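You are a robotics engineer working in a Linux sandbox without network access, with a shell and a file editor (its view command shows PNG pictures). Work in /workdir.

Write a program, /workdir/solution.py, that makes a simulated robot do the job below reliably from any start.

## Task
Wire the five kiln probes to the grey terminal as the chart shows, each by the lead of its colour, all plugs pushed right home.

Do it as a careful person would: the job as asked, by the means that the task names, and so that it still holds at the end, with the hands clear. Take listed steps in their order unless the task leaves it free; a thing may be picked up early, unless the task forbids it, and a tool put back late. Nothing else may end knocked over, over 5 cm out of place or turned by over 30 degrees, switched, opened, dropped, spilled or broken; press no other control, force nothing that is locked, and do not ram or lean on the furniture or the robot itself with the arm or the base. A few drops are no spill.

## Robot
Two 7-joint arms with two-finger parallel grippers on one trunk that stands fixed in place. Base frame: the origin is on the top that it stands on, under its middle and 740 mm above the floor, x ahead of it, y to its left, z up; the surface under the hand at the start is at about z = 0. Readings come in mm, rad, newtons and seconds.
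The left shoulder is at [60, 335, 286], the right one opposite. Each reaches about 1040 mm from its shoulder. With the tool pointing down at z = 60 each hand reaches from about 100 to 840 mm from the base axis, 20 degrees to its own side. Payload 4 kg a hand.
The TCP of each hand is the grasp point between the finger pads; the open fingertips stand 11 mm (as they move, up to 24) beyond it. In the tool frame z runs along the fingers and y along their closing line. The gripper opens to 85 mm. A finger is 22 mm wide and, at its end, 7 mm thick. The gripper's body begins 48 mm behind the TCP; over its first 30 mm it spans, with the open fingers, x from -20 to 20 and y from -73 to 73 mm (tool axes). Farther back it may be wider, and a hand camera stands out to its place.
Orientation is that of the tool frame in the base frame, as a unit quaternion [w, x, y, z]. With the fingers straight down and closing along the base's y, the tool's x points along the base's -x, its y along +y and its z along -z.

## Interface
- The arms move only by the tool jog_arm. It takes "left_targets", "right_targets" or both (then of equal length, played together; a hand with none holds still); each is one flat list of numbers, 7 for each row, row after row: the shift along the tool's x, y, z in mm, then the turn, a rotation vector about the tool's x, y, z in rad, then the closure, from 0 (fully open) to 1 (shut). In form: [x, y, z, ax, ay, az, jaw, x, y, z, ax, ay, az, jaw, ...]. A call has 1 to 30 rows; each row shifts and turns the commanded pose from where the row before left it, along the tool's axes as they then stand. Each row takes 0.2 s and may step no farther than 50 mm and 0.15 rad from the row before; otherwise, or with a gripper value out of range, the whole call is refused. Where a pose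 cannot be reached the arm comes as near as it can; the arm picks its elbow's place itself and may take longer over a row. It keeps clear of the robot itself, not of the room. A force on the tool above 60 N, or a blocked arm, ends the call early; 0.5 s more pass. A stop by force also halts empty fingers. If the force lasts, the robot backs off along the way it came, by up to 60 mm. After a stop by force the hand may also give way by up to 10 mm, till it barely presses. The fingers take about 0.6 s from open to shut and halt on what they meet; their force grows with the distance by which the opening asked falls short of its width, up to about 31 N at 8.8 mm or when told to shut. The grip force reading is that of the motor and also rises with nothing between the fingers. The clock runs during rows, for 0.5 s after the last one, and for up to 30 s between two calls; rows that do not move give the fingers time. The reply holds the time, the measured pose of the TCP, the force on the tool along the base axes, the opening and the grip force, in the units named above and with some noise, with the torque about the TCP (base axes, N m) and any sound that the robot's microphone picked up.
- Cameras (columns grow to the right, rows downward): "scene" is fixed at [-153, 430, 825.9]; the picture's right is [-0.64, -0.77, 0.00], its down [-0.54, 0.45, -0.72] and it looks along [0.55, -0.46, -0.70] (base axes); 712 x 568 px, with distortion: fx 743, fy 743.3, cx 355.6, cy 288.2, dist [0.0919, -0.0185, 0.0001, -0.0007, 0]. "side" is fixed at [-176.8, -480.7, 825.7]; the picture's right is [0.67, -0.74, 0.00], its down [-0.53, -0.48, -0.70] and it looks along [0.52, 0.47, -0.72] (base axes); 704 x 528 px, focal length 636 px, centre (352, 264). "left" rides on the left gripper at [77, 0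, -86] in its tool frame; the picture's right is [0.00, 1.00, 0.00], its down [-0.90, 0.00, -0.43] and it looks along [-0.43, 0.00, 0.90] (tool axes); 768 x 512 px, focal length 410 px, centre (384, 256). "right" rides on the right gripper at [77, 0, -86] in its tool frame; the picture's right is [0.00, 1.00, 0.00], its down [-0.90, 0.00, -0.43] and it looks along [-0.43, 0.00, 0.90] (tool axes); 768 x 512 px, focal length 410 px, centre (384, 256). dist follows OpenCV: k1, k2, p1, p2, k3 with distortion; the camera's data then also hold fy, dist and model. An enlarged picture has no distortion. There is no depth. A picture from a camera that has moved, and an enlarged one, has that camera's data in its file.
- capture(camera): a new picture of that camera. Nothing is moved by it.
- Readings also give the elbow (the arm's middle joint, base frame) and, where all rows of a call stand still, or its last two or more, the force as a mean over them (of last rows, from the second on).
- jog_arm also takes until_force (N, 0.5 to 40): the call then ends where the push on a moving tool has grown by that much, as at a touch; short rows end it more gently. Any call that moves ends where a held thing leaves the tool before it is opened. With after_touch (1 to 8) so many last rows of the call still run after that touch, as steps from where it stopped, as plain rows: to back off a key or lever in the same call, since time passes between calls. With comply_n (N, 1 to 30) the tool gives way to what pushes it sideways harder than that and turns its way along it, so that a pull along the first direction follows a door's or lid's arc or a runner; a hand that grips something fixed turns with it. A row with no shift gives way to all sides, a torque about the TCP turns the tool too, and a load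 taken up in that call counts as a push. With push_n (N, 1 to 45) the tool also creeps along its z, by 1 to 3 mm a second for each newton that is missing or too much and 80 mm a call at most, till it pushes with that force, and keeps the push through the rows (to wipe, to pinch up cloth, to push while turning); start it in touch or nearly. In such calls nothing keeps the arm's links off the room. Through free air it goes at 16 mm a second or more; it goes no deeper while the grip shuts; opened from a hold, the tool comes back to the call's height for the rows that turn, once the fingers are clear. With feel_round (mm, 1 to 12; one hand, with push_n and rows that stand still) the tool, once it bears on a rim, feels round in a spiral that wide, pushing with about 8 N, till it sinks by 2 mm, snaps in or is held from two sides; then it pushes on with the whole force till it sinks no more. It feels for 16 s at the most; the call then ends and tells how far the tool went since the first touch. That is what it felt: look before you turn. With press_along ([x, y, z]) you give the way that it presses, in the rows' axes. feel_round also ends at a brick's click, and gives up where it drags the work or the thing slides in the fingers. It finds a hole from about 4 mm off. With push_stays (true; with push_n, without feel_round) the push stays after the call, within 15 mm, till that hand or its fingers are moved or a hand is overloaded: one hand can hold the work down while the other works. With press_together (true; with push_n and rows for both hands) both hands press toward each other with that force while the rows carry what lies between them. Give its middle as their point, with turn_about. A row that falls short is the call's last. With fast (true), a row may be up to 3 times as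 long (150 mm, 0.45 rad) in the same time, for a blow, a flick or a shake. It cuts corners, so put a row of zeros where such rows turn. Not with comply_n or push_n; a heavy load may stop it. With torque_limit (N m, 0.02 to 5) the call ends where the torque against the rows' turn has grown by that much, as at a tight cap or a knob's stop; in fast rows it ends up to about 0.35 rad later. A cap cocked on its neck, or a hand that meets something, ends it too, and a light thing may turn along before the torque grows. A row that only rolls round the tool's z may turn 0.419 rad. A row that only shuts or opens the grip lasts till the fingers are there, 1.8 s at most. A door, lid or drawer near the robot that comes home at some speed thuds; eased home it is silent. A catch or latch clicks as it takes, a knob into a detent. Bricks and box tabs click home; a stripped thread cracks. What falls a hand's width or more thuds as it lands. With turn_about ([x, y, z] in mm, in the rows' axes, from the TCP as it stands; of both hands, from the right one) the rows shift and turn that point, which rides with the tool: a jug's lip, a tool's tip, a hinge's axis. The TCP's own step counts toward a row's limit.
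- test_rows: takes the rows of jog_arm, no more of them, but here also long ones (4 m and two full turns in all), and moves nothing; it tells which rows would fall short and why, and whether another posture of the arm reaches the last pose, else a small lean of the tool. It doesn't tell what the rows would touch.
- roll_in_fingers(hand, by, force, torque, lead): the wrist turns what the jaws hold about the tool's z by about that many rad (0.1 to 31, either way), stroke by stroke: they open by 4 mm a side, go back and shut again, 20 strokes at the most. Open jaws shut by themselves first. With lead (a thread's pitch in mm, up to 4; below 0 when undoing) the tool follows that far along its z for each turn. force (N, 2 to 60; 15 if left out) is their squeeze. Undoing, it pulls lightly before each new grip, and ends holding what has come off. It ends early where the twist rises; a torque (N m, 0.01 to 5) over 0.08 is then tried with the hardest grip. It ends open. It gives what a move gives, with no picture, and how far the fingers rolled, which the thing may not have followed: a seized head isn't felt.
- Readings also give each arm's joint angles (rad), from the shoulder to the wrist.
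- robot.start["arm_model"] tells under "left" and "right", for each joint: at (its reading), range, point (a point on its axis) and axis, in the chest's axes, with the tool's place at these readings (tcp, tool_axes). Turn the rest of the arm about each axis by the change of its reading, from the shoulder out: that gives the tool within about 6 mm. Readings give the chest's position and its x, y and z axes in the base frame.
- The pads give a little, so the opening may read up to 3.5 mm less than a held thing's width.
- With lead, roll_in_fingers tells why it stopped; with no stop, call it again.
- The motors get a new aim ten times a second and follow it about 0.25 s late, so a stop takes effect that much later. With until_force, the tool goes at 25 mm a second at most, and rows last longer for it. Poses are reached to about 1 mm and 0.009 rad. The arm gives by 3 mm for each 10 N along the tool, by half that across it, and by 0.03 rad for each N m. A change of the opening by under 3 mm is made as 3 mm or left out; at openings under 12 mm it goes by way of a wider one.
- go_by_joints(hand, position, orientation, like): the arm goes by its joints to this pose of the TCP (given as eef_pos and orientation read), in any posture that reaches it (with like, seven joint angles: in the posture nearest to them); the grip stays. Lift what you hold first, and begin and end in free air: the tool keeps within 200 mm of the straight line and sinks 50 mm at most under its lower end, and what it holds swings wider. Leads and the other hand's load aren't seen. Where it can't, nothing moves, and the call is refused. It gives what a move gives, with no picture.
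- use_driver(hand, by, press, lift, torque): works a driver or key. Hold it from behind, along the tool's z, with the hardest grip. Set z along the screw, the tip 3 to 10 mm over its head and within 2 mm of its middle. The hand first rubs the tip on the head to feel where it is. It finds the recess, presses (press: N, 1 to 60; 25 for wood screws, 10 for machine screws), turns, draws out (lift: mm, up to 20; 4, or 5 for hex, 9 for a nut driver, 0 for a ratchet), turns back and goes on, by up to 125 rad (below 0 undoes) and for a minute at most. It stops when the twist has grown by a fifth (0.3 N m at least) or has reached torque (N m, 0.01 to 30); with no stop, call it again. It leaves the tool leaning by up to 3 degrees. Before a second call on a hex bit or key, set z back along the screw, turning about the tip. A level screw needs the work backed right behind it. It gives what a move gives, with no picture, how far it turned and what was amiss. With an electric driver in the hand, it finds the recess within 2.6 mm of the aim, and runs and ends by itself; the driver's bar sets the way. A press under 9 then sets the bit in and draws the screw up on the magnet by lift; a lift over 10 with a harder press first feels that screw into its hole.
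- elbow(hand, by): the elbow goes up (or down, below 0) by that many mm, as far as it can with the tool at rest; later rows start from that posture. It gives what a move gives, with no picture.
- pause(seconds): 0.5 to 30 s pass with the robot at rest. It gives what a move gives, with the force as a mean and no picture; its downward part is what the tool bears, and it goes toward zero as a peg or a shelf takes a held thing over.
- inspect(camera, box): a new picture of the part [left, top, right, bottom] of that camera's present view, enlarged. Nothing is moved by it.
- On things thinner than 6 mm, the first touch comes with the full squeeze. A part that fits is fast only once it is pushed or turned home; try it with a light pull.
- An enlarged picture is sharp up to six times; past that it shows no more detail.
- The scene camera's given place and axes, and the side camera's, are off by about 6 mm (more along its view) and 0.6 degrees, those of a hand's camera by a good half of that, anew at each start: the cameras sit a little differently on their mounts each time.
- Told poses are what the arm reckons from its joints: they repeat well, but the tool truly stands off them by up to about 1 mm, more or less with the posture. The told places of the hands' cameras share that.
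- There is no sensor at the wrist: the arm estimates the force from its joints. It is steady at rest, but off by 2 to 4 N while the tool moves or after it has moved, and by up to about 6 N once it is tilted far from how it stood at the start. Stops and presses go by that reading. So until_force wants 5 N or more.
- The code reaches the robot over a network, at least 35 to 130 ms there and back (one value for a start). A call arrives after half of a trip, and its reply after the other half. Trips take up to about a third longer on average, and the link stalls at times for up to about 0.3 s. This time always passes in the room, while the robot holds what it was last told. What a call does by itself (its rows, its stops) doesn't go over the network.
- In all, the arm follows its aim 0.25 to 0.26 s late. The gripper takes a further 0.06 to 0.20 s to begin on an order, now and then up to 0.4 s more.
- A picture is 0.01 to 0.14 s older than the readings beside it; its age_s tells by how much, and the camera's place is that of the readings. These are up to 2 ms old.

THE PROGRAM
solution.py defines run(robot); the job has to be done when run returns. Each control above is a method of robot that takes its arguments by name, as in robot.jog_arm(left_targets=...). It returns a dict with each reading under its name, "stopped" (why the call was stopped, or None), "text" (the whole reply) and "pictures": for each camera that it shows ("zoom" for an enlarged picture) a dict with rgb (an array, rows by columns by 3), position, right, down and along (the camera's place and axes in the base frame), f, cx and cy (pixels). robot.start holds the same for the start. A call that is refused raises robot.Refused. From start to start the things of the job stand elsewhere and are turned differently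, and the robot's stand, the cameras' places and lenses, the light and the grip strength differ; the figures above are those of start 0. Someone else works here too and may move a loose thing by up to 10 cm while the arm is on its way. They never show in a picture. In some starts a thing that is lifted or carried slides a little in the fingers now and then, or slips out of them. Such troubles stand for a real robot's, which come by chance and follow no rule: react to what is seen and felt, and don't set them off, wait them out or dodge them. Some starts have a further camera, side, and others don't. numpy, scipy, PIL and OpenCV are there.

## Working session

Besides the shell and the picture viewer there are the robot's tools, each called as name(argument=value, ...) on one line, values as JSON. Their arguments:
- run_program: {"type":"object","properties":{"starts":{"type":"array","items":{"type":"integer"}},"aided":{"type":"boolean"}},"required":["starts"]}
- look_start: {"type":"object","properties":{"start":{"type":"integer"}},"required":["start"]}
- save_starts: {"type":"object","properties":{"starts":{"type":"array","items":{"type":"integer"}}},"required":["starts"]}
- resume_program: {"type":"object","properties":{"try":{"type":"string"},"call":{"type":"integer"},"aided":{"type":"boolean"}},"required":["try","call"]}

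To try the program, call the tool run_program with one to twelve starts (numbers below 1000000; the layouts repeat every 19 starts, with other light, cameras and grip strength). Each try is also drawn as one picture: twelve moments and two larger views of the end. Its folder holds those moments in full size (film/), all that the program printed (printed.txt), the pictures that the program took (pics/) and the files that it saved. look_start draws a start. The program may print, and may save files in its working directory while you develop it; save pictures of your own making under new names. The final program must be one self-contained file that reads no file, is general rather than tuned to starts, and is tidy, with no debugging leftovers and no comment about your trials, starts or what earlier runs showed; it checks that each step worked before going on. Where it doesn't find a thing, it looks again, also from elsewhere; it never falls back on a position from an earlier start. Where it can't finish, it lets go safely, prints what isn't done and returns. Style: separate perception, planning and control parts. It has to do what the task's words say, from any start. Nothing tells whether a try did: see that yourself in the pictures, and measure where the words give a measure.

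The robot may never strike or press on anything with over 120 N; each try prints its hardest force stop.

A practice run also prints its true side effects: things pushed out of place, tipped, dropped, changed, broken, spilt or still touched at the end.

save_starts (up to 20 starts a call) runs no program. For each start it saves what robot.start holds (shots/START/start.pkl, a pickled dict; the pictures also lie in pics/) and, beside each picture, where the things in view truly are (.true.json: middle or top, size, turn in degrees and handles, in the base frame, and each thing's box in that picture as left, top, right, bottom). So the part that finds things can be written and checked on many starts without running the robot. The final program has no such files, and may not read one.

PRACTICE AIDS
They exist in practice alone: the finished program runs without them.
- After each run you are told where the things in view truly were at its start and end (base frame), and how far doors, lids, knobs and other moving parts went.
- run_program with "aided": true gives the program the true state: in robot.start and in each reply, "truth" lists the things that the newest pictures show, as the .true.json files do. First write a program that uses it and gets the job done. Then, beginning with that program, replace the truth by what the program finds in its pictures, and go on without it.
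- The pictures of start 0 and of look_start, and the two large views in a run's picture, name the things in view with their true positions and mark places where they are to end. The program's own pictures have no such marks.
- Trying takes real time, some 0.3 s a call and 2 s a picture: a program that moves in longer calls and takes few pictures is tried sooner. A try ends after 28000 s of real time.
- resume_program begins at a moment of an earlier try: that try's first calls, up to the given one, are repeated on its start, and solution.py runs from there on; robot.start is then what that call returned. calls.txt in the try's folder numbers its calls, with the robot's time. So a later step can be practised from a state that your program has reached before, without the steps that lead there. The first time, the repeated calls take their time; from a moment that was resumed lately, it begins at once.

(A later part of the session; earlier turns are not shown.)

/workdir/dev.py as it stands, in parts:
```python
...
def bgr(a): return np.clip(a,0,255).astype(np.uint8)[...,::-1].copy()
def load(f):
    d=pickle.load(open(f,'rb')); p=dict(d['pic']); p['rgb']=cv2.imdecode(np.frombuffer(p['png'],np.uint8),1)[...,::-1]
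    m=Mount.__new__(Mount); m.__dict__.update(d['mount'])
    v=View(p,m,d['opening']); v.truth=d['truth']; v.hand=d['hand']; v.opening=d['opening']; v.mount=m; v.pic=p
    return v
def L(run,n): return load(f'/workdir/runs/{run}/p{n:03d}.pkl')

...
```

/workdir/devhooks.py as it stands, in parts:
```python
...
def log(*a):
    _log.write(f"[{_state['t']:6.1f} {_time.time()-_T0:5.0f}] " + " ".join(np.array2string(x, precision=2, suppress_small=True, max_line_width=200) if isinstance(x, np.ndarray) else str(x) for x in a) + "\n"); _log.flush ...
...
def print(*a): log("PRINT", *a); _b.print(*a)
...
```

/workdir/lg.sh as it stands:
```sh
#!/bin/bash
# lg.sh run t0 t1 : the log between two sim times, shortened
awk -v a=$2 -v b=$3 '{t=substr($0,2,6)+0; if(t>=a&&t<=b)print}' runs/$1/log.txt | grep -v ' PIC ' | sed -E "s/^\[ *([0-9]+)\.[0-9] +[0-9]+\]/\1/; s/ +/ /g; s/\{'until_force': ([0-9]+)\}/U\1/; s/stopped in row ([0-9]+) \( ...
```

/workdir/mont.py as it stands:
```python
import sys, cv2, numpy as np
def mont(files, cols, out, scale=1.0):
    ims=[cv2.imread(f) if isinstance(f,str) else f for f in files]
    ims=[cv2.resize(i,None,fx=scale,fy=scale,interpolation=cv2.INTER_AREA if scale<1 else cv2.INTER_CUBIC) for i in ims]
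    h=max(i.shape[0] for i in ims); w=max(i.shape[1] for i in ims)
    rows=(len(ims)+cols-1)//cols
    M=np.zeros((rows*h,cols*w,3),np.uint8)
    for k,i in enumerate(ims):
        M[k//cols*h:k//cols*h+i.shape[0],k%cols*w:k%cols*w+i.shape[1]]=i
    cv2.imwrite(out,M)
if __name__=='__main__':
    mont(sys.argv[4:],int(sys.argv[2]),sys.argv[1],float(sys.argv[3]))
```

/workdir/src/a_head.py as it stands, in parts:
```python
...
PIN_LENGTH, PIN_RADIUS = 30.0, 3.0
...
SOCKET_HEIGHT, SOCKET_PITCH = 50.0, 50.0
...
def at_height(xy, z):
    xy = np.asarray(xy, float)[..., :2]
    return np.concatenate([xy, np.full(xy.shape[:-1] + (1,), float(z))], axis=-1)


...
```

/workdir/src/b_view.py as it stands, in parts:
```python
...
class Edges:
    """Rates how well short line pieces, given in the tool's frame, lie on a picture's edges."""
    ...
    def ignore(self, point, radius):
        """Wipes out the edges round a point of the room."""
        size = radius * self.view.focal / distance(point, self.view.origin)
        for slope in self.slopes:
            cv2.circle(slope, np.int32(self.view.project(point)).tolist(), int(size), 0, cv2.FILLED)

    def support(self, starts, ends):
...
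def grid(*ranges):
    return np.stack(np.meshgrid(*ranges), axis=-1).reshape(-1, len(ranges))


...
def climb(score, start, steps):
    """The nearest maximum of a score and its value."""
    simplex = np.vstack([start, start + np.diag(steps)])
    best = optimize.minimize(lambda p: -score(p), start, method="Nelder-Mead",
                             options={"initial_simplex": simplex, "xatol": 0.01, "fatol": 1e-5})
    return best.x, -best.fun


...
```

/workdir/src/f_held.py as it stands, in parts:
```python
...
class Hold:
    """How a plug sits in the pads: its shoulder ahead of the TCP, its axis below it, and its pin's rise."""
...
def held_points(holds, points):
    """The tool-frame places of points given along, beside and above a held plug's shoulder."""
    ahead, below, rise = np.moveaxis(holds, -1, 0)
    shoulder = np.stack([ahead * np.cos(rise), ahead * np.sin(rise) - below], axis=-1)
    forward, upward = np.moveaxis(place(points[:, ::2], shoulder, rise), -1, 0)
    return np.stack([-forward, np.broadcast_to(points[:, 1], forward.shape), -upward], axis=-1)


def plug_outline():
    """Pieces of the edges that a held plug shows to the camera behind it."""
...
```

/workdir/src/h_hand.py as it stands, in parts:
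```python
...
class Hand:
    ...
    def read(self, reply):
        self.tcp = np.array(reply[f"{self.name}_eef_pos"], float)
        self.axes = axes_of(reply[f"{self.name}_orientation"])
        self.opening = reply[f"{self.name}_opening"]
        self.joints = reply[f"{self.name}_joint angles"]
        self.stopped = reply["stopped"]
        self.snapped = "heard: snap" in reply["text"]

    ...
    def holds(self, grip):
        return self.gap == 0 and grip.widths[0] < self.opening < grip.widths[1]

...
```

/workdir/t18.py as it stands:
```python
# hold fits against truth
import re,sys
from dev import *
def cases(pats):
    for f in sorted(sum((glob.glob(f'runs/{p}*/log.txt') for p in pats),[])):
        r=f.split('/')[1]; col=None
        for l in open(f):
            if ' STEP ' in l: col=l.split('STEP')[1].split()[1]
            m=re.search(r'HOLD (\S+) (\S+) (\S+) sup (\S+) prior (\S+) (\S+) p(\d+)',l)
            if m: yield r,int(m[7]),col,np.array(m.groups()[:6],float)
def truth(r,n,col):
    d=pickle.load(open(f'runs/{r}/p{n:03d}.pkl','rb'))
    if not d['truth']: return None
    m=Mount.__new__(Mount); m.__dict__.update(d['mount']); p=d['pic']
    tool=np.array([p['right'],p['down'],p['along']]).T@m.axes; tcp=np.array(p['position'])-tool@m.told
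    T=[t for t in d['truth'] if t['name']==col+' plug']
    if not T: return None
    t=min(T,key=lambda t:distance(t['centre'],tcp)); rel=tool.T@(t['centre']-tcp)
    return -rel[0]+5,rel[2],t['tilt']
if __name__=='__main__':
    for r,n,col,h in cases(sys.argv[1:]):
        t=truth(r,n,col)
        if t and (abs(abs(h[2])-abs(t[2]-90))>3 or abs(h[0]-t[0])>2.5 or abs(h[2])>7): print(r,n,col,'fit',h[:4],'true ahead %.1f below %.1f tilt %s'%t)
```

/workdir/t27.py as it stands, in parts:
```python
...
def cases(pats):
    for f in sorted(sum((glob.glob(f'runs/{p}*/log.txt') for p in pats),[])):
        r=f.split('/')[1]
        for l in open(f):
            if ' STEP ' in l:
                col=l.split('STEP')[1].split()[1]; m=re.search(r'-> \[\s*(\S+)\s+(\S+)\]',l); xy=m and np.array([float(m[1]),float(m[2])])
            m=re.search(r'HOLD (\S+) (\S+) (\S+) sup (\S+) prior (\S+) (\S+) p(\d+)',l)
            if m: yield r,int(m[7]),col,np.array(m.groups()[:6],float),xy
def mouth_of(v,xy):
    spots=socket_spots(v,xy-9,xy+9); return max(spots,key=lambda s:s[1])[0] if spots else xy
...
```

```bash
cd /workdir && cat dev.py | head -60; grep -n "HOLD\|MOUTH" runs/016_start32/log.txt | sed 's/^[0-9]*://' | awk '{t=substr($0,2,6)+0; if (t>1100 && t<2100) print}' | cut -c1-170
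```

```text
import pickle, glob, json, time
import numpy as np, cv2
from mont import mont
exec(''.join(open(f).read() for f in sorted(glob.glob('/workdir/src/[a-y]_*.py'))))
def start_mount(s,h):
    st=pickle.load(open(f'/workdir/shots/{s}/start.pkl','rb'))
    return Mount(st['pictures'][h],np.array(st[h+'_eef_pos']),axes_of(st[h+'_orientation'])),st
def pic(f):
    return list(pickle.load(open(f,'rb'))['pictures'].values())[0]
def bgr(a): return np.clip(a,0,255).astype(np.uint8)[...,::-1].copy()
def load(f):
    d=pickle.load(open(f,'rb')); p=dict(d['pic']); p['rgb']=cv2.imdecode(np.frombuffer(p['png'],np.uint8),1)[...,::-1]
    m=Mount.__new__(Mount); m.__dict__.update(d['mount'])
    v=View(p,m,d['opening']); v.truth=d['truth']; v.hand=d['hand']; v.opening=d['opening']; v.mount=m; v.pic=p
    return v
def L(run,n): return load(f'/workdir/runs/{run}/p{n:03d}.pkl')

def tplugs(T):
    out=[]
    for t in T:
        if t['name'].endswith('plug'):
            lead=[l for l in T if l['name']==t['name'].replace('plug','lead')]
            c=np.array(t['centre'],float)
            if lead:
                e=min(lead[0]['corners'],key=lambda q:np.linalg.norm(c-q)); d=(c-e)[:2]
            else: d=np.array([0,np.sign(c[1])])
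            y=np.radians(t['yaw']+90); d=heading(y)*np.sign(heading(y)@d)
            out.append((t['name'].split()[0],c,d))
    return out
RUNS7=sorted(r.split('/')[-1] for r in glob.glob('/workdir/runs/007_*'))
FACE7=dict(zip(RUNS7,[(460,100),(410,50),(460,-100),(460,0),(460,0),(460,-100),(360,50),(410,-50),(460,50),(460,-100)]))
[1131.6  2282] HOLD 20.4 20.4 0.3 sup 0.61 prior 20.1 20.1 p114
[1131.6  2282] MOUTH [410.37  50.04] was [408.46  51.61] TRUE green plug [358.0, 51.0, 50.0] rel [-14.3   0.3  20.3] tilt 90
[1235.7  2450] HOLD 21.9 18.8 -8.7 sup 0.54 prior 19.8 19.7 p124
[1235.7  2450] MOUTH [410.93  49.74] was [408.46  51.61] TRUE green plug [357.0, 52.0, 51.0] rel [-13.    0.7  18.6] tilt 79
[1425.5  2690] HOLD 17.1 26.2 -7.4 sup 0.52 prior 19.5 26.4 p144
[1489.5  2809] HOLD 25.8 18.5 -13.3 sup 0.40 prior 20.7 19.3 p151
[1555.0  2941] HOLD 21.5 19.1 -6.4 sup 0.60 prior 20.4 19.2 p155
[1555.0  2941] MOUTH [410.96  49.5 ] was [408.46  49.7 ] TRUE green plug [357.0, 50.0, 52.0] rel [-13.6   0.2  18.4] tilt 82
[1626.2  3029] HOLD 18.2 20.6 -5.6 sup 0.55 prior 19.2 20.4 p163
[1626.2  3029] MOUTH [410.77  49.73] was [408.46  49.6 ] TRUE green plug [356.0, 50.0, 51.0] rel [-10.9   0.1  19.6] tilt 82
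[1956.4  3443] HOLD 21.1 19.8 -5.0 sup 0.59 prior 20.7 19.9 p207
[1956.4  3443] MOUTH [410.96  49.6 ] was [408.46  49.6 ] TRUE green plug [356.0, 50.0, 49.0] rel [-13.4   0.3  19.8] tilt 84
[2033.3  3543] HOLD 20.8 18.9 -8.1 sup 0.54 prior 20.3 19.5 p218
[2033.3  3543] MOUTH [411.21  49.55] was [408.46  49.6 ] TRUE green plug [356.0, 49.0, 50.0] rel [-12.3  -0.4  19.1] tilt 81
```

```bash
cd /workdir && cat > t30.py <<'E'
from dev import *
import sys
run=sys.argv[1]; ns=list(map(int,sys.argv[2:]))
ims=[cv2.resize(bgr(L(run,n).rgb),None,fx=0.8,fy=0.8) for n in ns]
h=max(i.shape[0] for i in ims)
ims=[cv2.copyMakeBorder(i,0,h-i.shape[0],0,4,cv2.BORDER_CONSTANT) for i in ims]
cv2.imwrite('view/a.png',np.hstack(ims)); print(np.hstack(ims).shape)
E
python3 t30.py 016_start32 114 124 155 163 207; W=200 ./lg.sh 016_start32 1555 1570;  W=200 ./lg.sh 016_start32 1626 1640
```

```text
(410, 3090, 3)
1555 #647 jog r 9 U20 [343.3, 49.8, 70.3] yaw -0.3 pitch 0.3 F [-1.5, 0.0, 1.1] op 14.8 35.3 
1555 HOLD 21.5 19.1 -6.4 sup 0.60 prior 20.4 19.2 p155
1555 MOUTH [410.96 49.5 ] was [408.46 49.7 ] TRUE green plug [357.0, 50.0, 52.0] rel [-13.6 0.2 18.4] tilt 82
1556 #649 jog r 1 [352.3, 49.6, 70.7] yaw -0.0 pitch 4.4 F [-3.0, -0.2, -0.2] op 14.8 34.3 
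1557 #650 jog r 5 U15 [368.1, 49.6, 69.4] yaw 0.1 pitch 4.2 F [-2.4, 2.0, -2.5] op 14.8 34.6 
1559 #651 jog r 14 U25 [369.9, 49.6, 69.5] yaw 0.6 pitch 4.0 F [-4.1, 0.5, -1.9] op 14.8 34.8 STOP6 force 
1561 #652 jog r 14 U18 [370.3, 49.8, 69.4] yaw 0.3 pitch 4.0 F [-2.9, 0.2, -2.4] op 14.8 35.3 STOP5 force 
1562 #653 jog r 1 [370.7, 49.6, 70.5] yaw 0.3 pitch 4.1 F [-2.1, 0.3, -0.6] op 24.4 0.0 
1563 #654 jog r 1 [369.6, 49.8, 69.9] yaw 0.3 pitch 4.5 F [-2.1, 1.6, 0.1] op 24.4 0.3 
1564 #655 jog r 1 [369.9, 49.5, 71.1] yaw 0.2 pitch 4.6 F [-1.0, 0.1, -0.1] op 0.0 25.1 
1567 #656 jog r 14 U30 [398.0, 50.0, 70.4] yaw 0.7 pitch 2.5 F [-2.3, -0.4, 1.6] op 0.0 24.9 STOP14 the force on the tool change 
1569 #657 jog r 7 U18 [398.0, 49.8, 70.6] yaw 0.9 pitch 2.4 F [-2.8, 0.1, 1.0] op 0.0 25.4 STOP4 force 
1569 PRINT The green plug needs another try: it slipped out of the fingers.
1570 #658 jog r 1 [397.9, 49.9, 70.6] yaw 0.9 pitch 2.3 F [-2.6, 1.6, 1.0] op 23.9 0.2 
1626 #684 jog r 7 U20 [345.0, 50.0, 70.5] yaw -0.2 pitch 0.3 F [-1.8, 0.9, 0.0] op 14.8 34.8 
1626 HOLD 18.2 20.6 -5.6 sup 0.55 prior 19.2 20.4 p163
1626 MOUTH [410.77 49.73] was [408.46 49.6 ] TRUE green plug [356.0, 50.0, 51.0] rel [-10.9 0.1 19.6] tilt 82
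1627 #686 jog r 2 [355.0, 49.7, 72.8] yaw 0.2 pitch 3.6 F [-3.0, 0.2, 0.8] op 14.8 34.4 
1629 #687 jog r 5 U15 [370.9, 49.6, 71.6] yaw 0.2 pitch 3.3 F [-1.4, 0.1, -3.1] op 14.8 34.8 
1631 #688 jog r 13 U25 [372.1, 49.4, 71.3] yaw 0.7 pitch 3.1 F [-4.7, 0.4, -1.7] op 14.8 34.4 STOP6 force 
1632 #689 jog r 13 U18 [372.3, 49.6, 71.3] yaw 0.3 pitch 3.1 F [-3.4, 0.6, -1.0] op 14.8 34.7 STOP5 force 
1633 #690 jog r 1 [372.6, 49.6, 72.6] yaw 0.5 pitch 3.7 F [-1.8, 0.0, 0.6] op 24.4 0.0 
1634 #691 jog r 1 [371.3, 49.8, 72.0] yaw 0.3 pitch 3.7 F [-0.1, 0.5, 0.0] op 24.4 0.0 
1635 #692 jog r 1 [370.9, 50.5, 74.9] yaw 0.5 pitch 3.8 F [-3.1, -0.8, 4.0] op 0.0 24.4 
1637 #693 jog r 13 U30 [382.2, 50.2, 76.0] yaw 0.3 pitch 3.7 F [-1.6, 0.1, 1.6] op 0.0 24.9 STOP4 the held thing left the tool; 
1639 #694 jog r 11 U18 [397.8, 50.2, 75.2] yaw 0.5 pitch 3.0 F [-2.8, 1.3, 0.4] op 0.0 28.3 STOP9 force 
1639 PRINT The green plug needs another try: it slipped out of the fingers.
```

View /workdir/view/a.png

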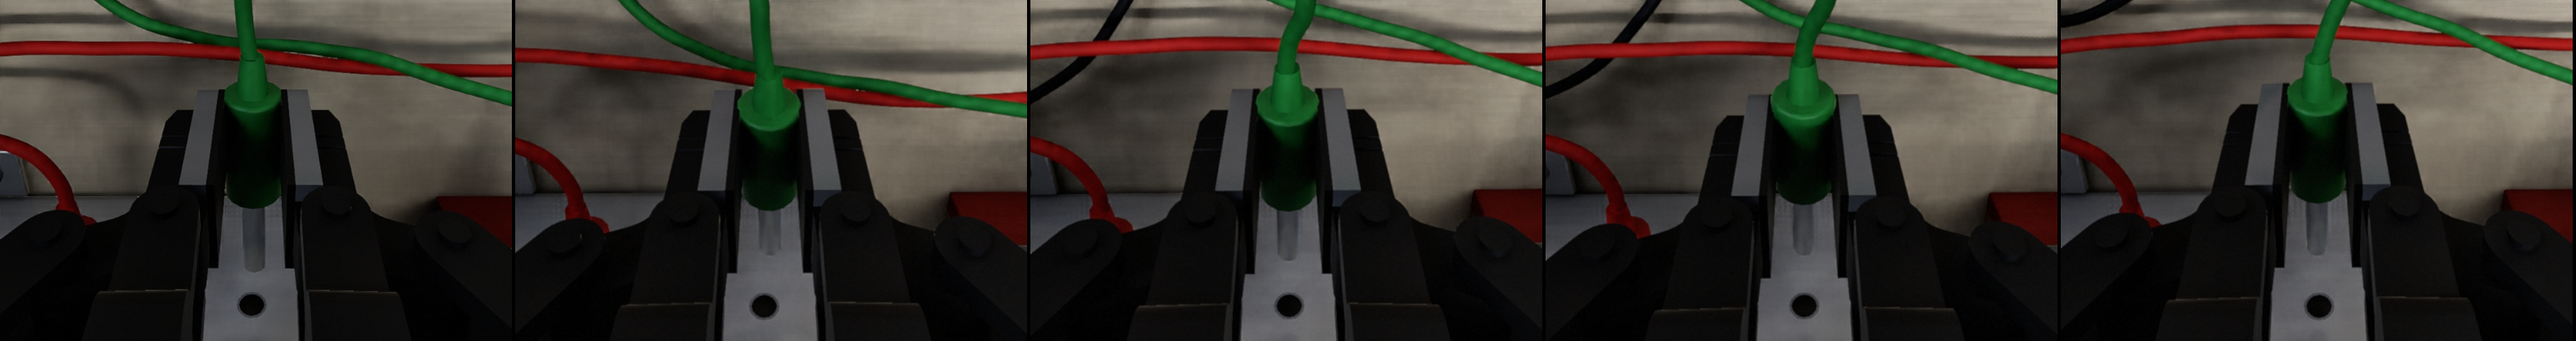

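```bash
cd /workdir && cat > t31.py <<'E'
import glob,re,numpy as np
rows=[]
for f in sorted(glob.glob('runs/01[0-6]_*/log.txt')):
    L=open(f).read().split('\n')
    for i,l in enumerate(L):
        if ' MOUTH ' in l:
            h=re.search(r'HOLD ([-\d.]+) ([-\d.]+) ([-\d.]+) sup ([\d.]+) prior ([-\d.]+) ([-\d.]+)',L[i-1])
            m=re.search(r'MOUTH \[ *([-\d.]+) +([-\d.]+)',l)
            t=re.search(r'rel \[ *([-\d.]+) +([-\d.]+) +([-\d.]+) *\] tilt (\d+)',l)
            seq=[]
            for k in L[i+1:i+14]:
                if 'STEP' in k or 'PRINT' in k or 'PIC' in k: break
                u=re.search(r"until_force': (\d+)\} \[([-\d.]+), ([-\d.]+), ([-\d.]+)\] yaw ([-\d.]+) pitch ([-\d.]+)",k)
                if u and u[1] in('15','25','30','35'): seq.append('%s:%.0f%s'%(u[1],float(m[1])-float(u[2]),'S' if 'snap' in k else '!' if u[1]=='15' and 'stopped' in k else ''))
                elif u and u[1]=='18' and 'snap' in k: seq.append('18S')
            if seq and h: rows.append((float(h[3]),f[5:16],l[1:7],h[1],h[2],h[5],h[6],t.groups() if t else None,' '.join(seq)))
rows.sort()
print(len(rows))
for r in rows:
    if abs(r[0])>2.9 or not r[-1].split()[1].endswith('S') or len(r[-1].split())>2: print(*r)
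E
python3 t31.py
```

```text
386
-9.1 010_start31  487.3 19.5 20.7 19.4 20.0 ('-13.6', '-0.1', '18.7', '81') 25:19S
-8.7 016_start32 1235.7 21.9 18.8 19.8 19.7 ('-13.', '0.7', '18.6', '79') 15:45 25:41 30:14
-8.5 014_start12  279.6 20.9 21.2 19.7 20.0 None 15:43 25:18S
-8.3 013_start50 1395.8 20.6 21.0 20.6 19.8 ('-14.3', '-0.9', '18.8', '81') 15:43 25:40 30:20S
-8.1 016_start32 2033.3 20.8 18.9 20.3 19.5 ('-12.3', '-0.4', '19.1', '81') 15:42 25:41 30:39
-8.0 013_start50 1743.1 21.9 20.5 20.3 19.4 ('-15.7', '0.3', '18.6', '81') 15:44 25:21S
-7.8 013_start50 1295.6 20.0 20.6 19.9 19.7 ('-14.', '-0.5', '19.4', '82') 15:41 25:20S
-7.1 016_start22 1031.7 22.6 19.1 20.7 19.3 ('-15.1', '-0.4', '18.1', '81') 15:44 25:42 30:32
-7.0 016_start27 1328.8 22.0 20.3 21.0 20.3 ('-31.2', '-3.8', '19.8', '90') 15:66! 15:66! 15:64! 15:45 25:19
-6.9 016_start21 1027.9 20.0 19.8 20.3 20.2 ('-11.6', '-0.9', '19.3', '81') 15:43 25:16S 30:14
-6.8 016_start27  459.8 22.3 19.0 20.1 20.0 ('-10.7', '1.', '15.4', '81') 15:46 25:39 30:12
-6.7 014_start11  634.1 21.0 21.1 20.2 20.5 None 15:43 25:21S
-6.4 016_start32  186.8 18.8 20.2 19.9 20.5 ('-11.', '-0.', '18.8', '83') 15:41 25:38 30:12
-6.4 016_start32 1555.0 21.5 19.1 20.4 19.2 ('-13.6', '0.2', '18.4', '82') 15:43 25:41 30:13
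-6.0 012_start53  601.5 21.6 21.7 20.5 20.5 ('-14.1', '0.8', '19.3', '82') 25:18S
-5.9 016_start21  437.6 19.2 18.3 20.1 19.5 ('-10.6', '-0.6', '16.8', '83') 15:41 25:12S 30:13
-5.6 016_start32 1626.2 18.2 20.6 19.2 20.4 ('-10.9', '0.1', '19.6', '82') 15:40 25:39 30:29
-5.5 010_start22  543.7 17.4 19.7 19.2 19.6 ('-12.8', '0.', '19.1', '91') 25:31
-5.2 013_start63  616.2 17.6 19.6 20.2 19.6 ('-12.9', '-0.4', '19.2', '90') 15:40 25:13S 30:15
-5.1 016_start21 2599.0 18.4 18.8 19.8 19.4 ('-11.8', '-0.9', '20.', '90') 15:40 25:15S 30:16
-5.0 016_start32 1956.4 21.1 19.8 20.7 19.9 ('-13.4', '0.3', '19.8', '84') 15:42 25:41 30:32
-4.0 012_start54  623.1 20.4 20.5 19.8 19.8 ('-13.9', '-0.2', '18.8', '86') 25:18S
-3.6 012_start55  764.9 18.7 20.3 19.7 20.2 ('-13.3', '0.3', '19.8', '90') 25:18S
-3.5 010_start22  370.3 20.1 21.2 20.6 20.2 ('-14.4', '-0.6', '20.', '86') 25:16S 30:15 35:16
-2.9 016_start23  754.5 19.2 19.9 19.6 19.8 ('-13.', '0.6', '19.2', '87') 15:40 25:37 30:14
-2.6 016_start27  610.9 20.4 20.8 19.9 20.5 ('-14.5', '-0.6', '19.8', '87') 15:41 25:39 30:12
-2.5 012_start52  800.1 19.7 21.0 20.3 20.6 ('-13.1', '0.6', '20.2', '87') 25:16S 30:14 35:15Traceback (most recent call last):
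  File "/workdir/t31.py", line 20, in <module>
    if abs(r[0])>2.9 or not r[-1].split()[1].endswith('S') or len(r[-1].split())>2: print(*r)
                            ~~~~~~~~~~~~~^^^
IndexError: list index out of range
```

```bash
cd /workdir && python3 - <<'E'
src=open('t31.py').read().split('rows.sort()')[0]
exec(src)
from collections import Counter
c=Counter()
for r in sorted(rows,key=lambda r:(r[1],float(r[2]))):
    s=[x for x in r[-1].split() if x.startswith('25')]
    if not s: continue
    bad=not s[0].endswith('S')
    c[r[1][:3],bad]+=1
    if bad: print(*r)
print(sorted(c.items()))
E
```

```text
-5.5 010_start22  543.7 17.4 19.7 19.2 19.6 ('-12.8', '0.', '19.1', '91') 25:31
2.0 012_start48 1222.6 19.1 19.9 20.3 19.5 ('-12.5', '0.3', '20.2', '90') 25:26 30:16S 35:18
3.0 013_start41  121.9 21.2 19.6 19.6 20.6 ('-12.9', '-0.7', '17.', '91') 15:41 25:31 18S
3.5 013_start50 1151.3 22.2 17.8 19.7 19.7 ('-11.7', '-0.1', '12.2', '91') 15:45 25:36 30:34 35:16
-8.3 013_start50 1395.8 20.6 21.0 20.6 19.8 ('-14.3', '-0.9', '18.8', '81') 15:43 25:40 30:20S
1.6 013_start56  287.2 19.5 20.1 19.1 19.7 ('-13.9', '0.2', '19.7', '90') 15:40 25:23 18S
2.8 013_start65   99.4 22.1 20.7 20.5 20.3 ('-15.4', '-0.7', '19.2', '93') 15:41 25:22 18S
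1.0 013_start68  235.0 20.9 19.6 20.1 19.4 ('-14.5', '0.3', '18.9', '91') 15:41 25:27 18S
0.1 013_start70  303.5 19.0 19.8 19.4 19.0 ('-12.9', '0.1', '18.5', '90') 15:39 25:20 18S
8.8 016_start22  324.8 18.9 20.2 19.6 22.7 ('-10.7', '-0.', '15.5', '98') 15:37 25:16 30:16S 35:18
-7.1 016_start22 1031.7 22.6 19.1 20.7 19.3 ('-15.1', '-0.4', '18.1', '81') 15:44 25:42 30:32
2.6 016_start22 1249.8 20.6 20.5 19.9 20.2 ('-14.', '-0.1', '18.9', '93') 15:41 25:28 30:16S 35:16
8.4 016_start23  665.4 19.9 19.8 20.1 20.5 ('-11.8', '-0.1', '15.2', '98') 15:39 25:18 30:20S
-2.9 016_start23  754.5 19.2 19.9 19.6 19.8 ('-13.', '0.6', '19.2', '87') 15:40 25:37 30:14
-6.8 016_start27  459.8 22.3 19.0 20.1 20.0 ('-10.7', '1.', '15.4', '81') 15:46 25:39 30:12
-2.6 016_start27  610.9 20.4 20.8 19.9 20.5 ('-14.5', '-0.6', '19.8', '87') 15:41 25:39 30:12
0.3 016_start27 1159.1 21.3 19.9 20.0 19.6 ('-15.6', '-0.4', '19.8', '91') 15:42 25:24 30:24 35:21
-7.0 016_start27 1328.8 22.0 20.3 21.0 20.3 ('-31.2', '-3.8', '19.8', '90') 15:66! 15:66! 15:64! 15:45 25:19
-2.2 016_start27 1469.8 22.7 20.6 19.9 20.2 ('-17.', '0.4', '16.3', '98') 15:52! 15:53! 15:52 25:47
7.2 016_start27 1615.2 24.6 21.8 19.9 22.2 ('-19.3', '-0.8', '19.2', '100') 15:44 25:26 18S
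-6.4 016_start32  186.8 18.8 20.2 19.9 20.5 ('-11.', '-0.', '18.8', '83') 15:41 25:38 30:12
5.4 016_start32  422.2 20.9 20.9 19.7 20.9 ('-14.5', '0.', '18.1', '96') 15:40 25:22 18S
-8.7 016_start32 1235.7 21.9 18.8 19.8 19.7 ('-13.', '0.7', '18.6', '79') 15:45 25:41 30:14
-6.4 016_start32 1555.0 21.5 19.1 20.4 19.2 ('-13.6', '0.2', '18.4', '82') 15:43 25:41 30:13
-5.6 016_start32 1626.2 18.2 20.6 19.2 20.4 ('-10.9', '0.1', '19.6', '82') 15:40 25:39 30:29
-5.0 016_start32 1956.4 21.1 19.8 20.7 19.9 ('-13.4', '0.3', '19.8', '84') 15:42 25:41 30:32
-8.1 016_start32 2033.3 20.8 18.9 20.3 19.5 ('-12.3', '-0.4', '19.1', '81') 15:42 25:41 30:39
[(('010', False), 58), (('010', True), 1), (('012', False), 94), (('012', True), 1), (('013', False), 84), (('013', True), 7), (('014', False), 60), (('015', False), 3), (('016', False), 51), (('016', True), 18)]
```

```bash
cd /workdir && cat t27.py; echo ------; cat t28.py; ls -la holds*.pkl; nproc; free -m
```

```text
import re,sys
from dev import *
from t18 import truth
def cases(pats):
    for f in sorted(sum((glob.glob(f'runs/{p}*/log.txt') for p in pats),[])):
        r=f.split('/')[1]
        for l in open(f):
            if ' STEP ' in l:
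                col=l.split('STEP')[1].split()[1]; m=re.search(r'-> \[\s*(\S+)\s+(\S+)\]',l); xy=m and np.array([float(m[1]),float(m[2])])
            m=re.search(r'HOLD (\S+) (\S+) (\S+) sup (\S+) prior (\S+) (\S+) p(\d+)',l)
            if m: yield r,int(m[7]),col,np.array(m.groups()[:6],float),xy
def mouth_of(v,xy):
    spots=socket_spots(v,xy-9,xy+9); return max(spots,key=lambda s:s[1])[0] if spots else xy
if __name__=='__main__':
    out=[]
    for r,n,col,h,xy in cases(sys.argv[1:]):
        v=L(r,n); g=find_hold(v,Hold(*h[4:]),mouth_of(v,xy)); g=np.array([g.ahead,g.below,np.degrees(g.rise),g.support]); t=truth(r,n,col)
        out.append((r,n,col,h,g,t))
        if (np.abs(g-h[:4])>(1,1,2,0.12)).any(): print(r,n,col,'old',h[:4],'new',g.round(2),'true',t and np.round(t,1))
    pickle.dump(out,open('holds.pkl','wb')); print(len(out),'min support',sorted(round(o[4][3],2) for o in out)[:10])
------
import pickle,numpy as np,sys
def tip(h,new):
    a,b,r=h[0],h[1],np.radians(h[2])
    return ((a+30)*np.cos(r),b-(a+30)*np.sin(r)) if new else (a+30*np.cos(r),b-30*np.sin(r))
A=pickle.load(open('holds_a.pkl','rb')); B=pickle.load(open('holds_b.pkl','rb'))
E=[]
for (r,n,col,h,g,t),(_,_,_,_,k,_) in zip(A,B):
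    if not t or t[0]<5: continue
    # truth: centre 5 behind the shoulder; sign of the tilt from the depth at the pads
    tl=abs(t[2]-90); cand=[(abs(t[1]+(t[0]-5)*np.tan(np.radians(s*tl))-h[5]),s*tl) for s in (1,-1)]
    rise=min(cand)[1] if tl>2 else 0.
    T=np.array([t[0]-5+35*np.cos(np.radians(rise)),t[1]-35*np.sin(np.radians(rise))])
    e=[np.array(tip(x,new))-T for x,new in ((h,0),(g,0),(k,1))]; E.append([x[1] for x in e])
    if abs(e[2][1])>3.5 or tl>5: print(r,n,col,'true',np.round(t[:2],1),rise,'| rise old %.1f mask %.1f new %.1f'%(h[2],g[2],k[2]),'below %.1f sup %.2f'%(k[1],k[3]),'tip z err',np.round(E[-1],1))
E=np.abs(E); print(np.percentile(E,[50,90,97,100],axis=0).round(2))
-rw-r--r-- 1 agent agent 61605 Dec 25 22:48 holds.pkl
-rw-r--r-- 1 agent agent 61605 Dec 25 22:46 holds_a.pkl
-rw-r--r-- 1 agent agent 61605 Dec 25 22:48 holds_b.pkl
2
               total        used        free      shared  buff/cache   available
Mem:            3984         372        3208          13         646        3612
Swap:              0           0           0
```

```bash
cd /workdir && cat t18.py | head -30; sed -n 1,164p src/b_view.py | sed -n '/class Edges/,$p'
```

```text
# hold fits against truth
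import re,sys
from dev import *
def cases(pats):
    for f in sorted(sum((glob.glob(f'runs/{p}*/log.txt') for p in pats),[])):
        r=f.split('/')[1]; col=None
        for l in open(f):
            if ' STEP ' in l: col=l.split('STEP')[1].split()[1]
            m=re.search(r'HOLD (\S+) (\S+) (\S+) sup (\S+) prior (\S+) (\S+) p(\d+)',l)
            if m: yield r,int(m[7]),col,np.array(m.groups()[:6],float)
def truth(r,n,col):
    d=pickle.load(open(f'runs/{r}/p{n:03d}.pkl','rb'))
    if not d['truth']: return None
    m=Mount.__new__(Mount); m.__dict__.update(d['mount']); p=d['pic']
    tool=np.array([p['right'],p['down'],p['along']]).T@m.axes; tcp=np.array(p['position'])-tool@m.told
    T=[t for t in d['truth'] if t['name']==col+' plug']
    if not T: return None
    t=min(T,key=lambda t:distance(t['centre'],tcp)); rel=tool.T@(t['centre']-tcp)
    return -rel[0]+5,rel[2],t['tilt']
if __name__=='__main__':
    for r,n,col,h in cases(sys.argv[1:]):
        t=truth(r,n,col)
        if t and (abs(abs(h[2])-abs(t[2]-90))>3 or abs(h[0]-t[0])>2.5 or abs(h[2])>7): print(r,n,col,'fit',h[:4],'true ahead %.1f below %.1f tilt %s'%t)
class Edges:
    """Rates how well short line pieces, given in the tool's frame, lie on a picture's edges."""

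    def __init__(self, view, blur):
        self.view = view
        smooth = cv2.GaussianBlur(np.sqrt(view.rgb + 4), (0, 0), blur)
        self.slopes = [cv2.Sobel(smooth, cv2.CV_32F, *order) * blur / 8 for order in ((1, 0), (0, 1))]

    def ignore(self, point, radius):
        """Wipes out the edges round a point of the room."""
        size = radius * self.view.focal / distance(point, self.view.origin)
        for slope in self.slopes:
            cv2.circle(slope, np.int32(self.view.project(point)).tolist(), int(size), 0, cv2.FILLED)

    def support(self, starts, ends):
        a, b = (self.view.project(self.view.from_tool(p)) for p in (starts, ends))
        along = (b - a) / distance(a, b)[..., None]
        by_column, by_row = (lookup(slope, (a + b) / 2) for slope in self.slopes)
        crossing = np.linalg.norm(by_row * along[..., :1] - by_column * along[..., 1:], axis=-1)
        running = np.linalg.norm(by_column * along[..., :1] + by_row * along[..., 1:], axis=-1)
        strength = np.maximum(crossing - 0.5 * running, 0)
        return (strength / (strength + 0.6)).mean(axis=-1)


def line_pieces(*lines):
    """Start and end points of the pieces of some polylines."""
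    return np.vstack([line[:-1] for line in lines]), np.vstack([line[1:] for line in lines])


def grid(*ranges):
    return np.stack(np.meshgrid(*ranges), axis=-1).reshape(-1, len(ranges))


def ranked(score, trials):
    """The trials, the best first. They are rated a batch at a time, which spares memory."""
    scores = [score(trials[first:first + 500]) for first in range(0, len(trials), 500)]
    return trials[np.argsort(-np.concatenate([[], *scores]))]


def climb(score, start, steps):
    """The nearest maximum of a score and its value."""
    simplex = np.vstack([start, start + np.diag(steps)])
    best = optimize.minimize(lambda p: -score(p), start, method="Nelder-Mead",
                             options={"initial_simplex": simplex, "xatol": 0.01, "fatol": 1e-5})
    return best.x, -best.fun


def mount_error(views):
    """How far a camera truly is from its assumed place, by the outline of the open pads."""
    lines = []
    for side in SIDES.values():
        inner, outer = side * FULL_OPENING / 2, side * (FULL_OPENING / 2 + PAD_THICKNESS)
        corners = [(PAD_HALF_WIDTH, outer, -8), (PAD_HALF_WIDTH, outer, 0), (PAD_HALF_WIDTH, inner, 0),
                   (-PAD_HALF_WIDTH, inner, 0), (-PAD_HALF_WIDTH, inner, -30)]
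        lines += [np.linspace(a, b, 9) + OPEN_PAD_END * UP for a, b in zip(corners, corners[1:])]
    starts, ends = line_pieces(*lines)

    def rating(all_edges, errors):
        return sum(edges.support(starts - errors[..., None, :], ends - errors[..., None, :]) for edges in all_edges)

    rough, sharp = ([Edges(view, blur) for view in views] for blur in (2.0, 1.0))
    trials = grid(*[np.arange(-12, 12.1, 0.8)] * 3)
    return climb(partial(rating, sharp), ranked(partial(rating, rough), trials)[0], [0.4] * 3)[0]
```

```bash
cd /workdir && cat > t32.py <<'E'
import re,sys,time
from dev import *
from t18 import truth
from t27 import cases, mouth_of
def fit(view, expected, mouth, variants):
    starts, ends = plug_outline()
    usual = np.array([expected.ahead, expected.below, expected.rise])
    rough, sharp = Edges(view, 3.0), Edges(view, 1.5)
    for edges in (rough, sharp): edges.ignore(at_height(mouth, SOCKET_HEIGHT), 2 * PIN_RADIUS)
    trials = usual + grid(np.arange(-14, 12.1, 0.5), np.arange(-6, 5.1, 1.0), np.radians(np.arange(-15, 30.1, 1.5)))
    sup=lambda e,h: e.support(held_points(h, starts), held_points(h, ends))
    S=np.concatenate([sup(rough,trials[k:k+500]) for k in range(0,len(trials),500)])
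    out=[]
    for kd,ku,sb in variants:
        def pen(holds):
            d=holds-usual; r=holds[...,2]
            d[...,1]+=np.maximum(-kd*r,ku*r)
            return 0.05*np.sqrt(((d/(8,sb,0.3))**2).sum(axis=-1)+0.1)
        seeds=trials[np.argsort(pen(trials)-S)][:40:8]
        b,s=max((climb(lambda h:sup(sharp,h)-pen(h),x,[.4,.4,.01]) for x in seeds),key=lambda r:r[1])
        out.append([*b,s])
    return np.array(out)
V=[(0,0,2.2),(20,0,2.2),(20,10,2.2),(20,10,1.2),(20,10,4.)]
if __name__=='__main__':
    out=[]
    for r,n,col,h,xy in cases(sys.argv[2:]):
        t=truth(r,n,col)
        if not t or not 10<t[0]<30: continue
        v=L(r,n); out.append((r,n,col,h,fit(v,Hold(*h[4:]),mouth_of(v,xy),V),t))
    pickle.dump(out,open(sys.argv[1],'wb')); print(len(out))
E
export OMP_NUM_THREADS=1; (time python3 t32.py hA.pkl 010 012) 2>&1 | tail -4 & (time python3 t32.py hB.pkl 013 016) 2>&1 | tail -4; wait
```

```text
real	1m50.362s
user	1m49.057s
sys	0m0.571s

real	2m37.461s
user	2m35.505s
sys	0m0.851s
```

```bash
cd /workdir && cat > t33.py <<'E'
import pickle,numpy as np
A=pickle.load(open('hA.pkl','rb'))+pickle.load(open('hB.pkl','rb'))
R=[];E=[]
for r,n,col,h,F,t in A:
    rise=np.radians(t[2]-90); c=np.array([t[0]-5,t[1]])
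    tip=c+35*np.array([np.cos(rise),-np.sin(rise)]); pad=c[1]+c[0]*np.tan(rise)
    e=[]
    for a,b,q,s in F:
        e.append([(a+30)*np.cos(q)-tip[0], b-(a+30)*np.sin(q)-tip[1], b-pad, np.degrees(q-rise)])
    R.append(t[2]-90); E.append(e)
R=np.array(R);E=np.array(E); np.set_printoptions(precision=1,suppress=True,linewidth=200)
for name,m in (('down',R<=-3),('level',abs(R)<3),('up',R>=3)):
    print(name,m.sum())
    for k in range(E.shape[1]): print('  v',k,'mean tipx,tipz,pad,rise',E[m,k].mean(0),'sd',E[m,k].std(0),'p95',np.percentile(abs(E[m,k]),95,axis=0))
for (r,n,col,h,F,t),e,q in zip(A,E,R):
    if abs(e[2,1])>2.2 or abs(e[2,3])>4: print(r,n,col,q,'prior',h[5],'true',np.array(t[:2]),'err',e[0],e[2],'sup %.2f'%F[2,3])
E
python3 t33.py
```

```text
down 28
  v 0 mean tipx,tipz,pad,rise [3.7 2.3 3.1 1.6] sd [2.2 1.9 1.8 0.8] p95 [8.6 6.7 7.  2.8]
  v 1 mean tipx,tipz,pad,rise [1.7 0.7 1.1 0.8] sd [0.9 0.9 0.9 0.6] p95 [3.6 2.4 2.6 1.9]
  v 2 mean tipx,tipz,pad,rise [1.7 0.7 1.1 0.8] sd [0.9 0.9 0.9 0.6] p95 [3.6 2.4 2.6 1.9]
  v 3 mean tipx,tipz,pad,rise [1.5 0.5 0.8 0.6] sd [1.3 1.2 1.2 0.7] p95 [4.2 3.1 3.2 1.7]
  v 4 mean tipx,tipz,pad,rise [2.1 1.  1.5 1. ] sd [0.6 0.8 0.7 0.6] p95 [3.4 2.2 2.7 2. ]
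level 335
  v 0 mean tipx,tipz,pad,rise [1.1 0.5 0.6 0.1] sd [0.7 0.8 0.7 0.8] p95 [2.1 2.  1.6 1.7]
  v 1 mean tipx,tipz,pad,rise [1.1 0.5 0.6 0.1] sd [0.7 0.8 0.8 1. ] p95 [2.2 1.8 1.7 1.7]
  v 2 mean tipx,tipz,pad,rise [1.  0.5 0.5 0. ] sd [0.7 0.8 0.8 1. ] p95 [2.  1.8 1.6 1.8]
  v 3 mean tipx,tipz,pad,rise [ 0.7  0.3  0.1 -0.2] sd [0.7 0.8 0.7 1.1] p95 [1.9 1.6 1.1 1.8]
  v 4 mean tipx,tipz,pad,rise [1.5 0.8 1.1 0.3] sd [0.7 0.8 0.8 0.8] p95 [2.5 2.2 2.3 1.6]
up 29
  v 0 mean tipx,tipz,pad,rise [ 1.6  2.   1.6 -0.6] sd [0.7 2.5 0.9 2.8] p95 [2.8 7.2 2.9 6.1]
  v 1 mean tipx,tipz,pad,rise [ 1.6  1.9  1.5 -0.6] sd [0.7 2.4 0.9 2.8] p95 [2.6 7.2 3.  6.1]
  v 2 mean tipx,tipz,pad,rise [ 1.1  1.7  0.9 -1.1] sd [0.7 2.1 0.9 2.3] p95 [2.5 4.8 2.4 4.3]
  v 3 mean tipx,tipz,pad,rise [ 1.   1.6  0.7 -1.1] sd [0.7 2.1 0.9 2.4] p95 [2.3 4.3 2.4 3.9]
  v 4 mean tipx,tipz,pad,rise [ 1.4  2.3  1.  -1.7] sd [0.7 2.9 1.  3.4] p95 [2.4 9.2 2.4 9.3]
010_start21 49 green 0 prior 19.9 true [18.3 18.9] err [ 1.5  2.   1.7 -0.3] [ 0.9  2.8  1.1 -2. ] sup 0.59
010_start22 21 black 0 prior 20.4 true [17.9 16.8] err [2.7 2.5 3.7 1.4] [2.6 2.4 3.6 1.3] sup 0.57
010_start22 57 blue 3 prior 20.4 true [18.6 19. ] err [ 0.4  0.9  0.9 -0.1] [ 0.4  2.5  0.6 -2.2] sup 0.54
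010_start22 71 yellow 1 prior 19.6 true [18.5 19.1] err [-0.1  5.   0.1 -5.9] [-1.3  4.1 -1.4 -6.6] sup 0.51
010_start28 161 red 16 prior 20.1 true [20.3 10.7] err [ 2.3  5.6  3.7 -2.6] [ 1.7  5.7  2.4 -4. ] sup 0.45
012_start55 63 yellow 0 prior 20.2 true [18.9 19.7] err [ 0.5  2.9  0.3 -3. ] [-0.2  2.5 -0.5 -3.6] sup 0.59
013_start41 28 red 0 prior 19.9 true [20.8 19.8] err [ 1.5  2.3  2.1 -0.2] [ 1.5  2.2  2.2 -0. ] sup 0.50
013_start41 52 blue 0 prior 19.4 true [20.4 18.9] err [ 1.4  2.4  2.3 -0.1] [1.6 2.5 2.5 0. ] sup 0.43
013_start50 104 green 1 prior 19.7 true [16.5 12.1] err [5.4 4.3 6.6 2.4] [5.  4.  6.1 2.2] sup 0.62
013_start63 59 yellow 0 prior 19.6 true [17.8 19.8] err [ 0.8  2.9 -0.6 -4.1] [-0.4  2.4 -2.  -5.3] sup 0.56
013_start65 49 blue 10 prior 20.2 true [17.8 16.2] err [ 3.   8.3  1.6 -8.2] [ 0.7  2.3  0.6 -2.2] sup 0.45
013_start65 77 blue -1 prior 19.6 true [17.6 19.2] err [ 1.   2.6  1.6 -1.1] [-2.6  3.5 -2.6 -7.8] sup 0.46
016_start21 33 yellow 0 prior 19.5 true [19.1 18.4] err [1.4 2.2 2.3 0. ] [ 1.4  2.2  2.2 -0. ] sup 0.59
016_start21 234 red -15 prior 20.8 true [18.7 16.7] err [6.9 5.9 6.  1.9] [3.4 3.2 2.8 0.6] sup 0.52
016_start21 274 yellow 0 prior 19.4 true [16.7 20.2] err [ 1.5  0.7 -0.8 -1.8] [ 0.2  2.5 -2.7 -6.4] sup 0.53
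016_start23 85 black 8 prior 20.5 true [16.8 15.3] err [2.4 0.4 2.8 2.3] [ 2.4  2.7  1.7 -1.5] sup 0.60
016_start27 28 red 11 prior 20.4 true [16.8 14.6] err [ 1.9  3.2  2.6 -1.1] [ 1.7  3.5  1.7 -2.6] sup 0.52
016_start27 64 yellow -9 prior 20.0 true [16.2 15.4] err [6.1 4.3 5.4 2.2] [4.2 2.8 3.3 1.3] sup 0.47
016_start27 111 blue 11 prior 20.4 true [20.  15.3] err [ 2.3  2.9  1.7 -1.9] [ 1.6  2.5  0.6 -2.4] sup 0.53
016_start27 167 red 8 prior 20.2 true [22.1 16.2] err [  0.9  11.3   2.  -10.2] [  0.2  10.7   1.2 -10.4] sup 0.41
016_start27 183 red 10 prior 22.2 true [24.  19.4] err [ 0.7  1.6 -0.9 -2.7] [-0.3  1.9 -2.4 -4.5] sup 0.47
```

```bash
cd /workdir && W=200 ./lg.sh 016_start32 176 203; grep -n "" runs/016_start32/calls.txt | sed -n '70,82p' | cut -c1-120; W=200 ./lg.sh 016_start27 452 476
```

```text
177 #91 jog l 8 [212.6, 90.1, 130.3] yaw 21.2 pitch -0.1 F [0.8, -1.4, -0.9] op 85.3 0.0 
177 #91 jog r 8 [500.5, -460.3, 379.9] yaw -57.5 pitch 0.0 F [-1.1, 0.5, -0.3] op 85.3 0.1 
177 CLOSE [233.41 96.23] yaw 24 score 0.91 TRUE red plug [228.0, 93.0, 9.0] rel [-15.6 -3.1 121.3] tilt 83
179 #93 jog l 4 [215.6, 87.1, 44.6] yaw 23.9 pitch 0.1 F [4.2, -1.8, -1.4] op 24.4 0.0 
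180 #94 jog l 5 U6 [215.0, 88.8, 27.7] yaw 23.9 pitch 0.2 F [1.9, -0.8, 0.3] op 24.4 0.1 
181 #95 jog l 1 [215.0, 88.6, 28.0] yaw 23.9 pitch 0.2 F [1.8, -1.7, 0.4] op 14.8 34.7 
183 #96 jog l 6 [183.0, 74.6, 129.8] yaw 23.4 pitch -0.2 F [3.0, -2.0, -0.2] op 14.8 34.7 
186 #97 jog l 11 [343.9, 302.0, 69.8] yaw 0.1 pitch 0.2 F [2.7, -0.6, -2.0] op 14.8 34.6 
186 HOLD 18.8 20.2 -6.4 sup 0.63 prior 19.9 20.5 p029
186 MOUTH [410.32 300.21] was [408.48 302.18] TRUE red plug [355.0, 302.0, 51.0] rel [-11. -0. 18.8] tilt 83
188 #99 jog l 2 [353.9, 300.1, 72.2] yaw 0.1 pitch 4.0 F [3.0, -1.6, -0.2] op 14.8 35.1 
189 #100 jog l 5 U15 [369.3, 300.0, 70.8] yaw -0.0 pitch 3.9 F [0.3, -1.4, -4.4] op 14.8 34.8 
191 #101 jog l 14 U25 [372.8, 300.5, 70.3] yaw -0.2 pitch 3.6 F [0.4, -2.5, -3.8] op 14.8 34.5 STOP6 force 
193 #102 jog l 13 U18 [374.2, 300.5, 70.2] yaw -0.5 pitch 3.6 F [0.4, -2.5, -4.0] op 14.8 34.5 STOP5 force 
194 #103 jog l 1 [374.3, 300.4, 72.3] yaw -0.0 pitch 4.0 F [1.1, -3.0, 0.3] op 24.4 0.1 
195 #104 jog l 1 [373.0, 300.9, 72.2] yaw -0.0 pitch 4.0 F [1.0, -2.5, 0.6] op 24.4 0.1 
196 #105 jog l 1 [373.0, 300.9, 72.3] yaw -0.0 pitch 4.0 F [1.0, -2.6, 0.6] op 0.0 24.6 
200 #106 jog l 13 U30 [398.4, 300.3, 72.0] yaw -0.1 pitch 1.6 F [1.5, -0.5, -0.4] op 0.0 24.8 STOP13 force 
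201 #107 jog l 6 U18 [398.6, 300.3, 72.3] yaw -0.2 pitch 0.9 F [-0.2, -1.7, 0.3] op 0.0 25.1 STOP4 force 
201 PRINT The red plug needs another try: it slipped out of the fingers.
202 #108 jog l 1 [398.2, 300.3, 72.2] yaw -0.2 pitch 1.8 F [0.3, -1.4, 0.4] op 23.9 0.0 
70:70 136.4 s jog_arm
71:71 136.5 s capture
72:72 136.9 s capture
73:73 137.8 s test_rows
74:74 140.9 s jog_arm
75:75 141.0 s capture
76:76 142.6 s jog_arm
77:77 144.2 s jog_arm
78:78 145.4 s jog_arm
79:79 147.2 s jog_arm
80:80 150.4 s jog_arm
81:81 150.5 s inspect
82:82 164.0 s jog_arm
453 #256 jog l 4 [261.6, -64.7, 45.1] yaw 31.5 pitch -0.3 F [-0.2, -1.3, -0.6] op 24.4 0.1 
454 #257 jog l 5 U6 [261.0, -64.9, 27.3] yaw 31.5 pitch -0.3 F [0.9, -0.5, 0.6] op 24.4 0.2 
455 #258 jog l 1 [261.1, -65.0, 27.5] yaw 31.5 pitch -0.3 F [1.1, -0.8, 0.8] op 14.9 41.9 
457 #259 jog l 6 [229.6, -82.1, 130.4] yaw 31.5 pitch 0.1 F [-0.9, -1.2, -0.8] op 14.9 41.1 
459 #260 jog l 8 [392.2, -52.0, 69.4] yaw 0.2 pitch 0.2 F [-0.3, -1.5, 0.0] op 14.9 42.0 
459 HOLD 22.3 19.0 -6.8 sup 0.43 prior 20.1 20.0 p064
459 MOUTH [459.84 -51.12] was [456.68 -51.87] TRUE yellow plug [403.0, -51.0, 54.0] rel [-10.7 1. 15.4] tilt 81
461 #262 jog l 1 [399.3, -51.0, 71.9] yaw -0.1 pitch 4.6 F [-0.4, -0.3, 0.5] op 14.9 41.8 
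462 #263 jog l 5 U15 [413.5, -51.1, 69.4] yaw 0.0 pitch 4.2 F [-4.5, 0.2, -1.3] op 14.9 41.8 
464 #264 jog l 15 U25 [420.8, -50.4, 68.8] yaw -0.4 pitch 3.9 F [-0.5, -0.9, -4.3] op 14.9 42.2 STOP7 force 
466 #265 jog l 13 U18 [420.9, -50.4, 68.8] yaw -0.3 pitch 3.9 F [0.0, -1.6, -2.1] op 14.9 41.2 STOP5 force 
467 #266 jog l 1 [420.6, -50.6, 71.0] yaw -0.5 pitch 4.4 F [-1.0, -0.7, 0.8] op 24.1 0.1 
467 #267 jog l 1 [420.1, -51.3, 70.6] yaw -0.5 pitch 4.4 F [-1.0, -0.7, -0.5] op 24.1 0.1 
468 #268 jog l 1 [420.1, -51.3, 70.5] yaw -0.5 pitch 4.4 F [-1.2, -0.6, -0.5] op 0.0 32.2 
472 #269 jog l 13 U30 [448.2, -51.3, 70.9] yaw -0.9 pitch 2.6 F [-1.2, 0.1, 0.5] op 0.0 32.4 STOP13 force 
473 #270 jog l 6 U18 [448.1, -51.3, 71.0] yaw -0.9 pitch 2.9 F [-2.1, -0.7, -0.3] op 0.0 32.6 STOP4 force 
473 PRINT The yellow plug needs another try: it slipped out of the fingers.
475 #271 jog l 1 [448.0, -51.4, 71.0] yaw -0.9 pitch 2.7 F [-1.2, -1.6, -0.2] op 24.1 0.1 
```

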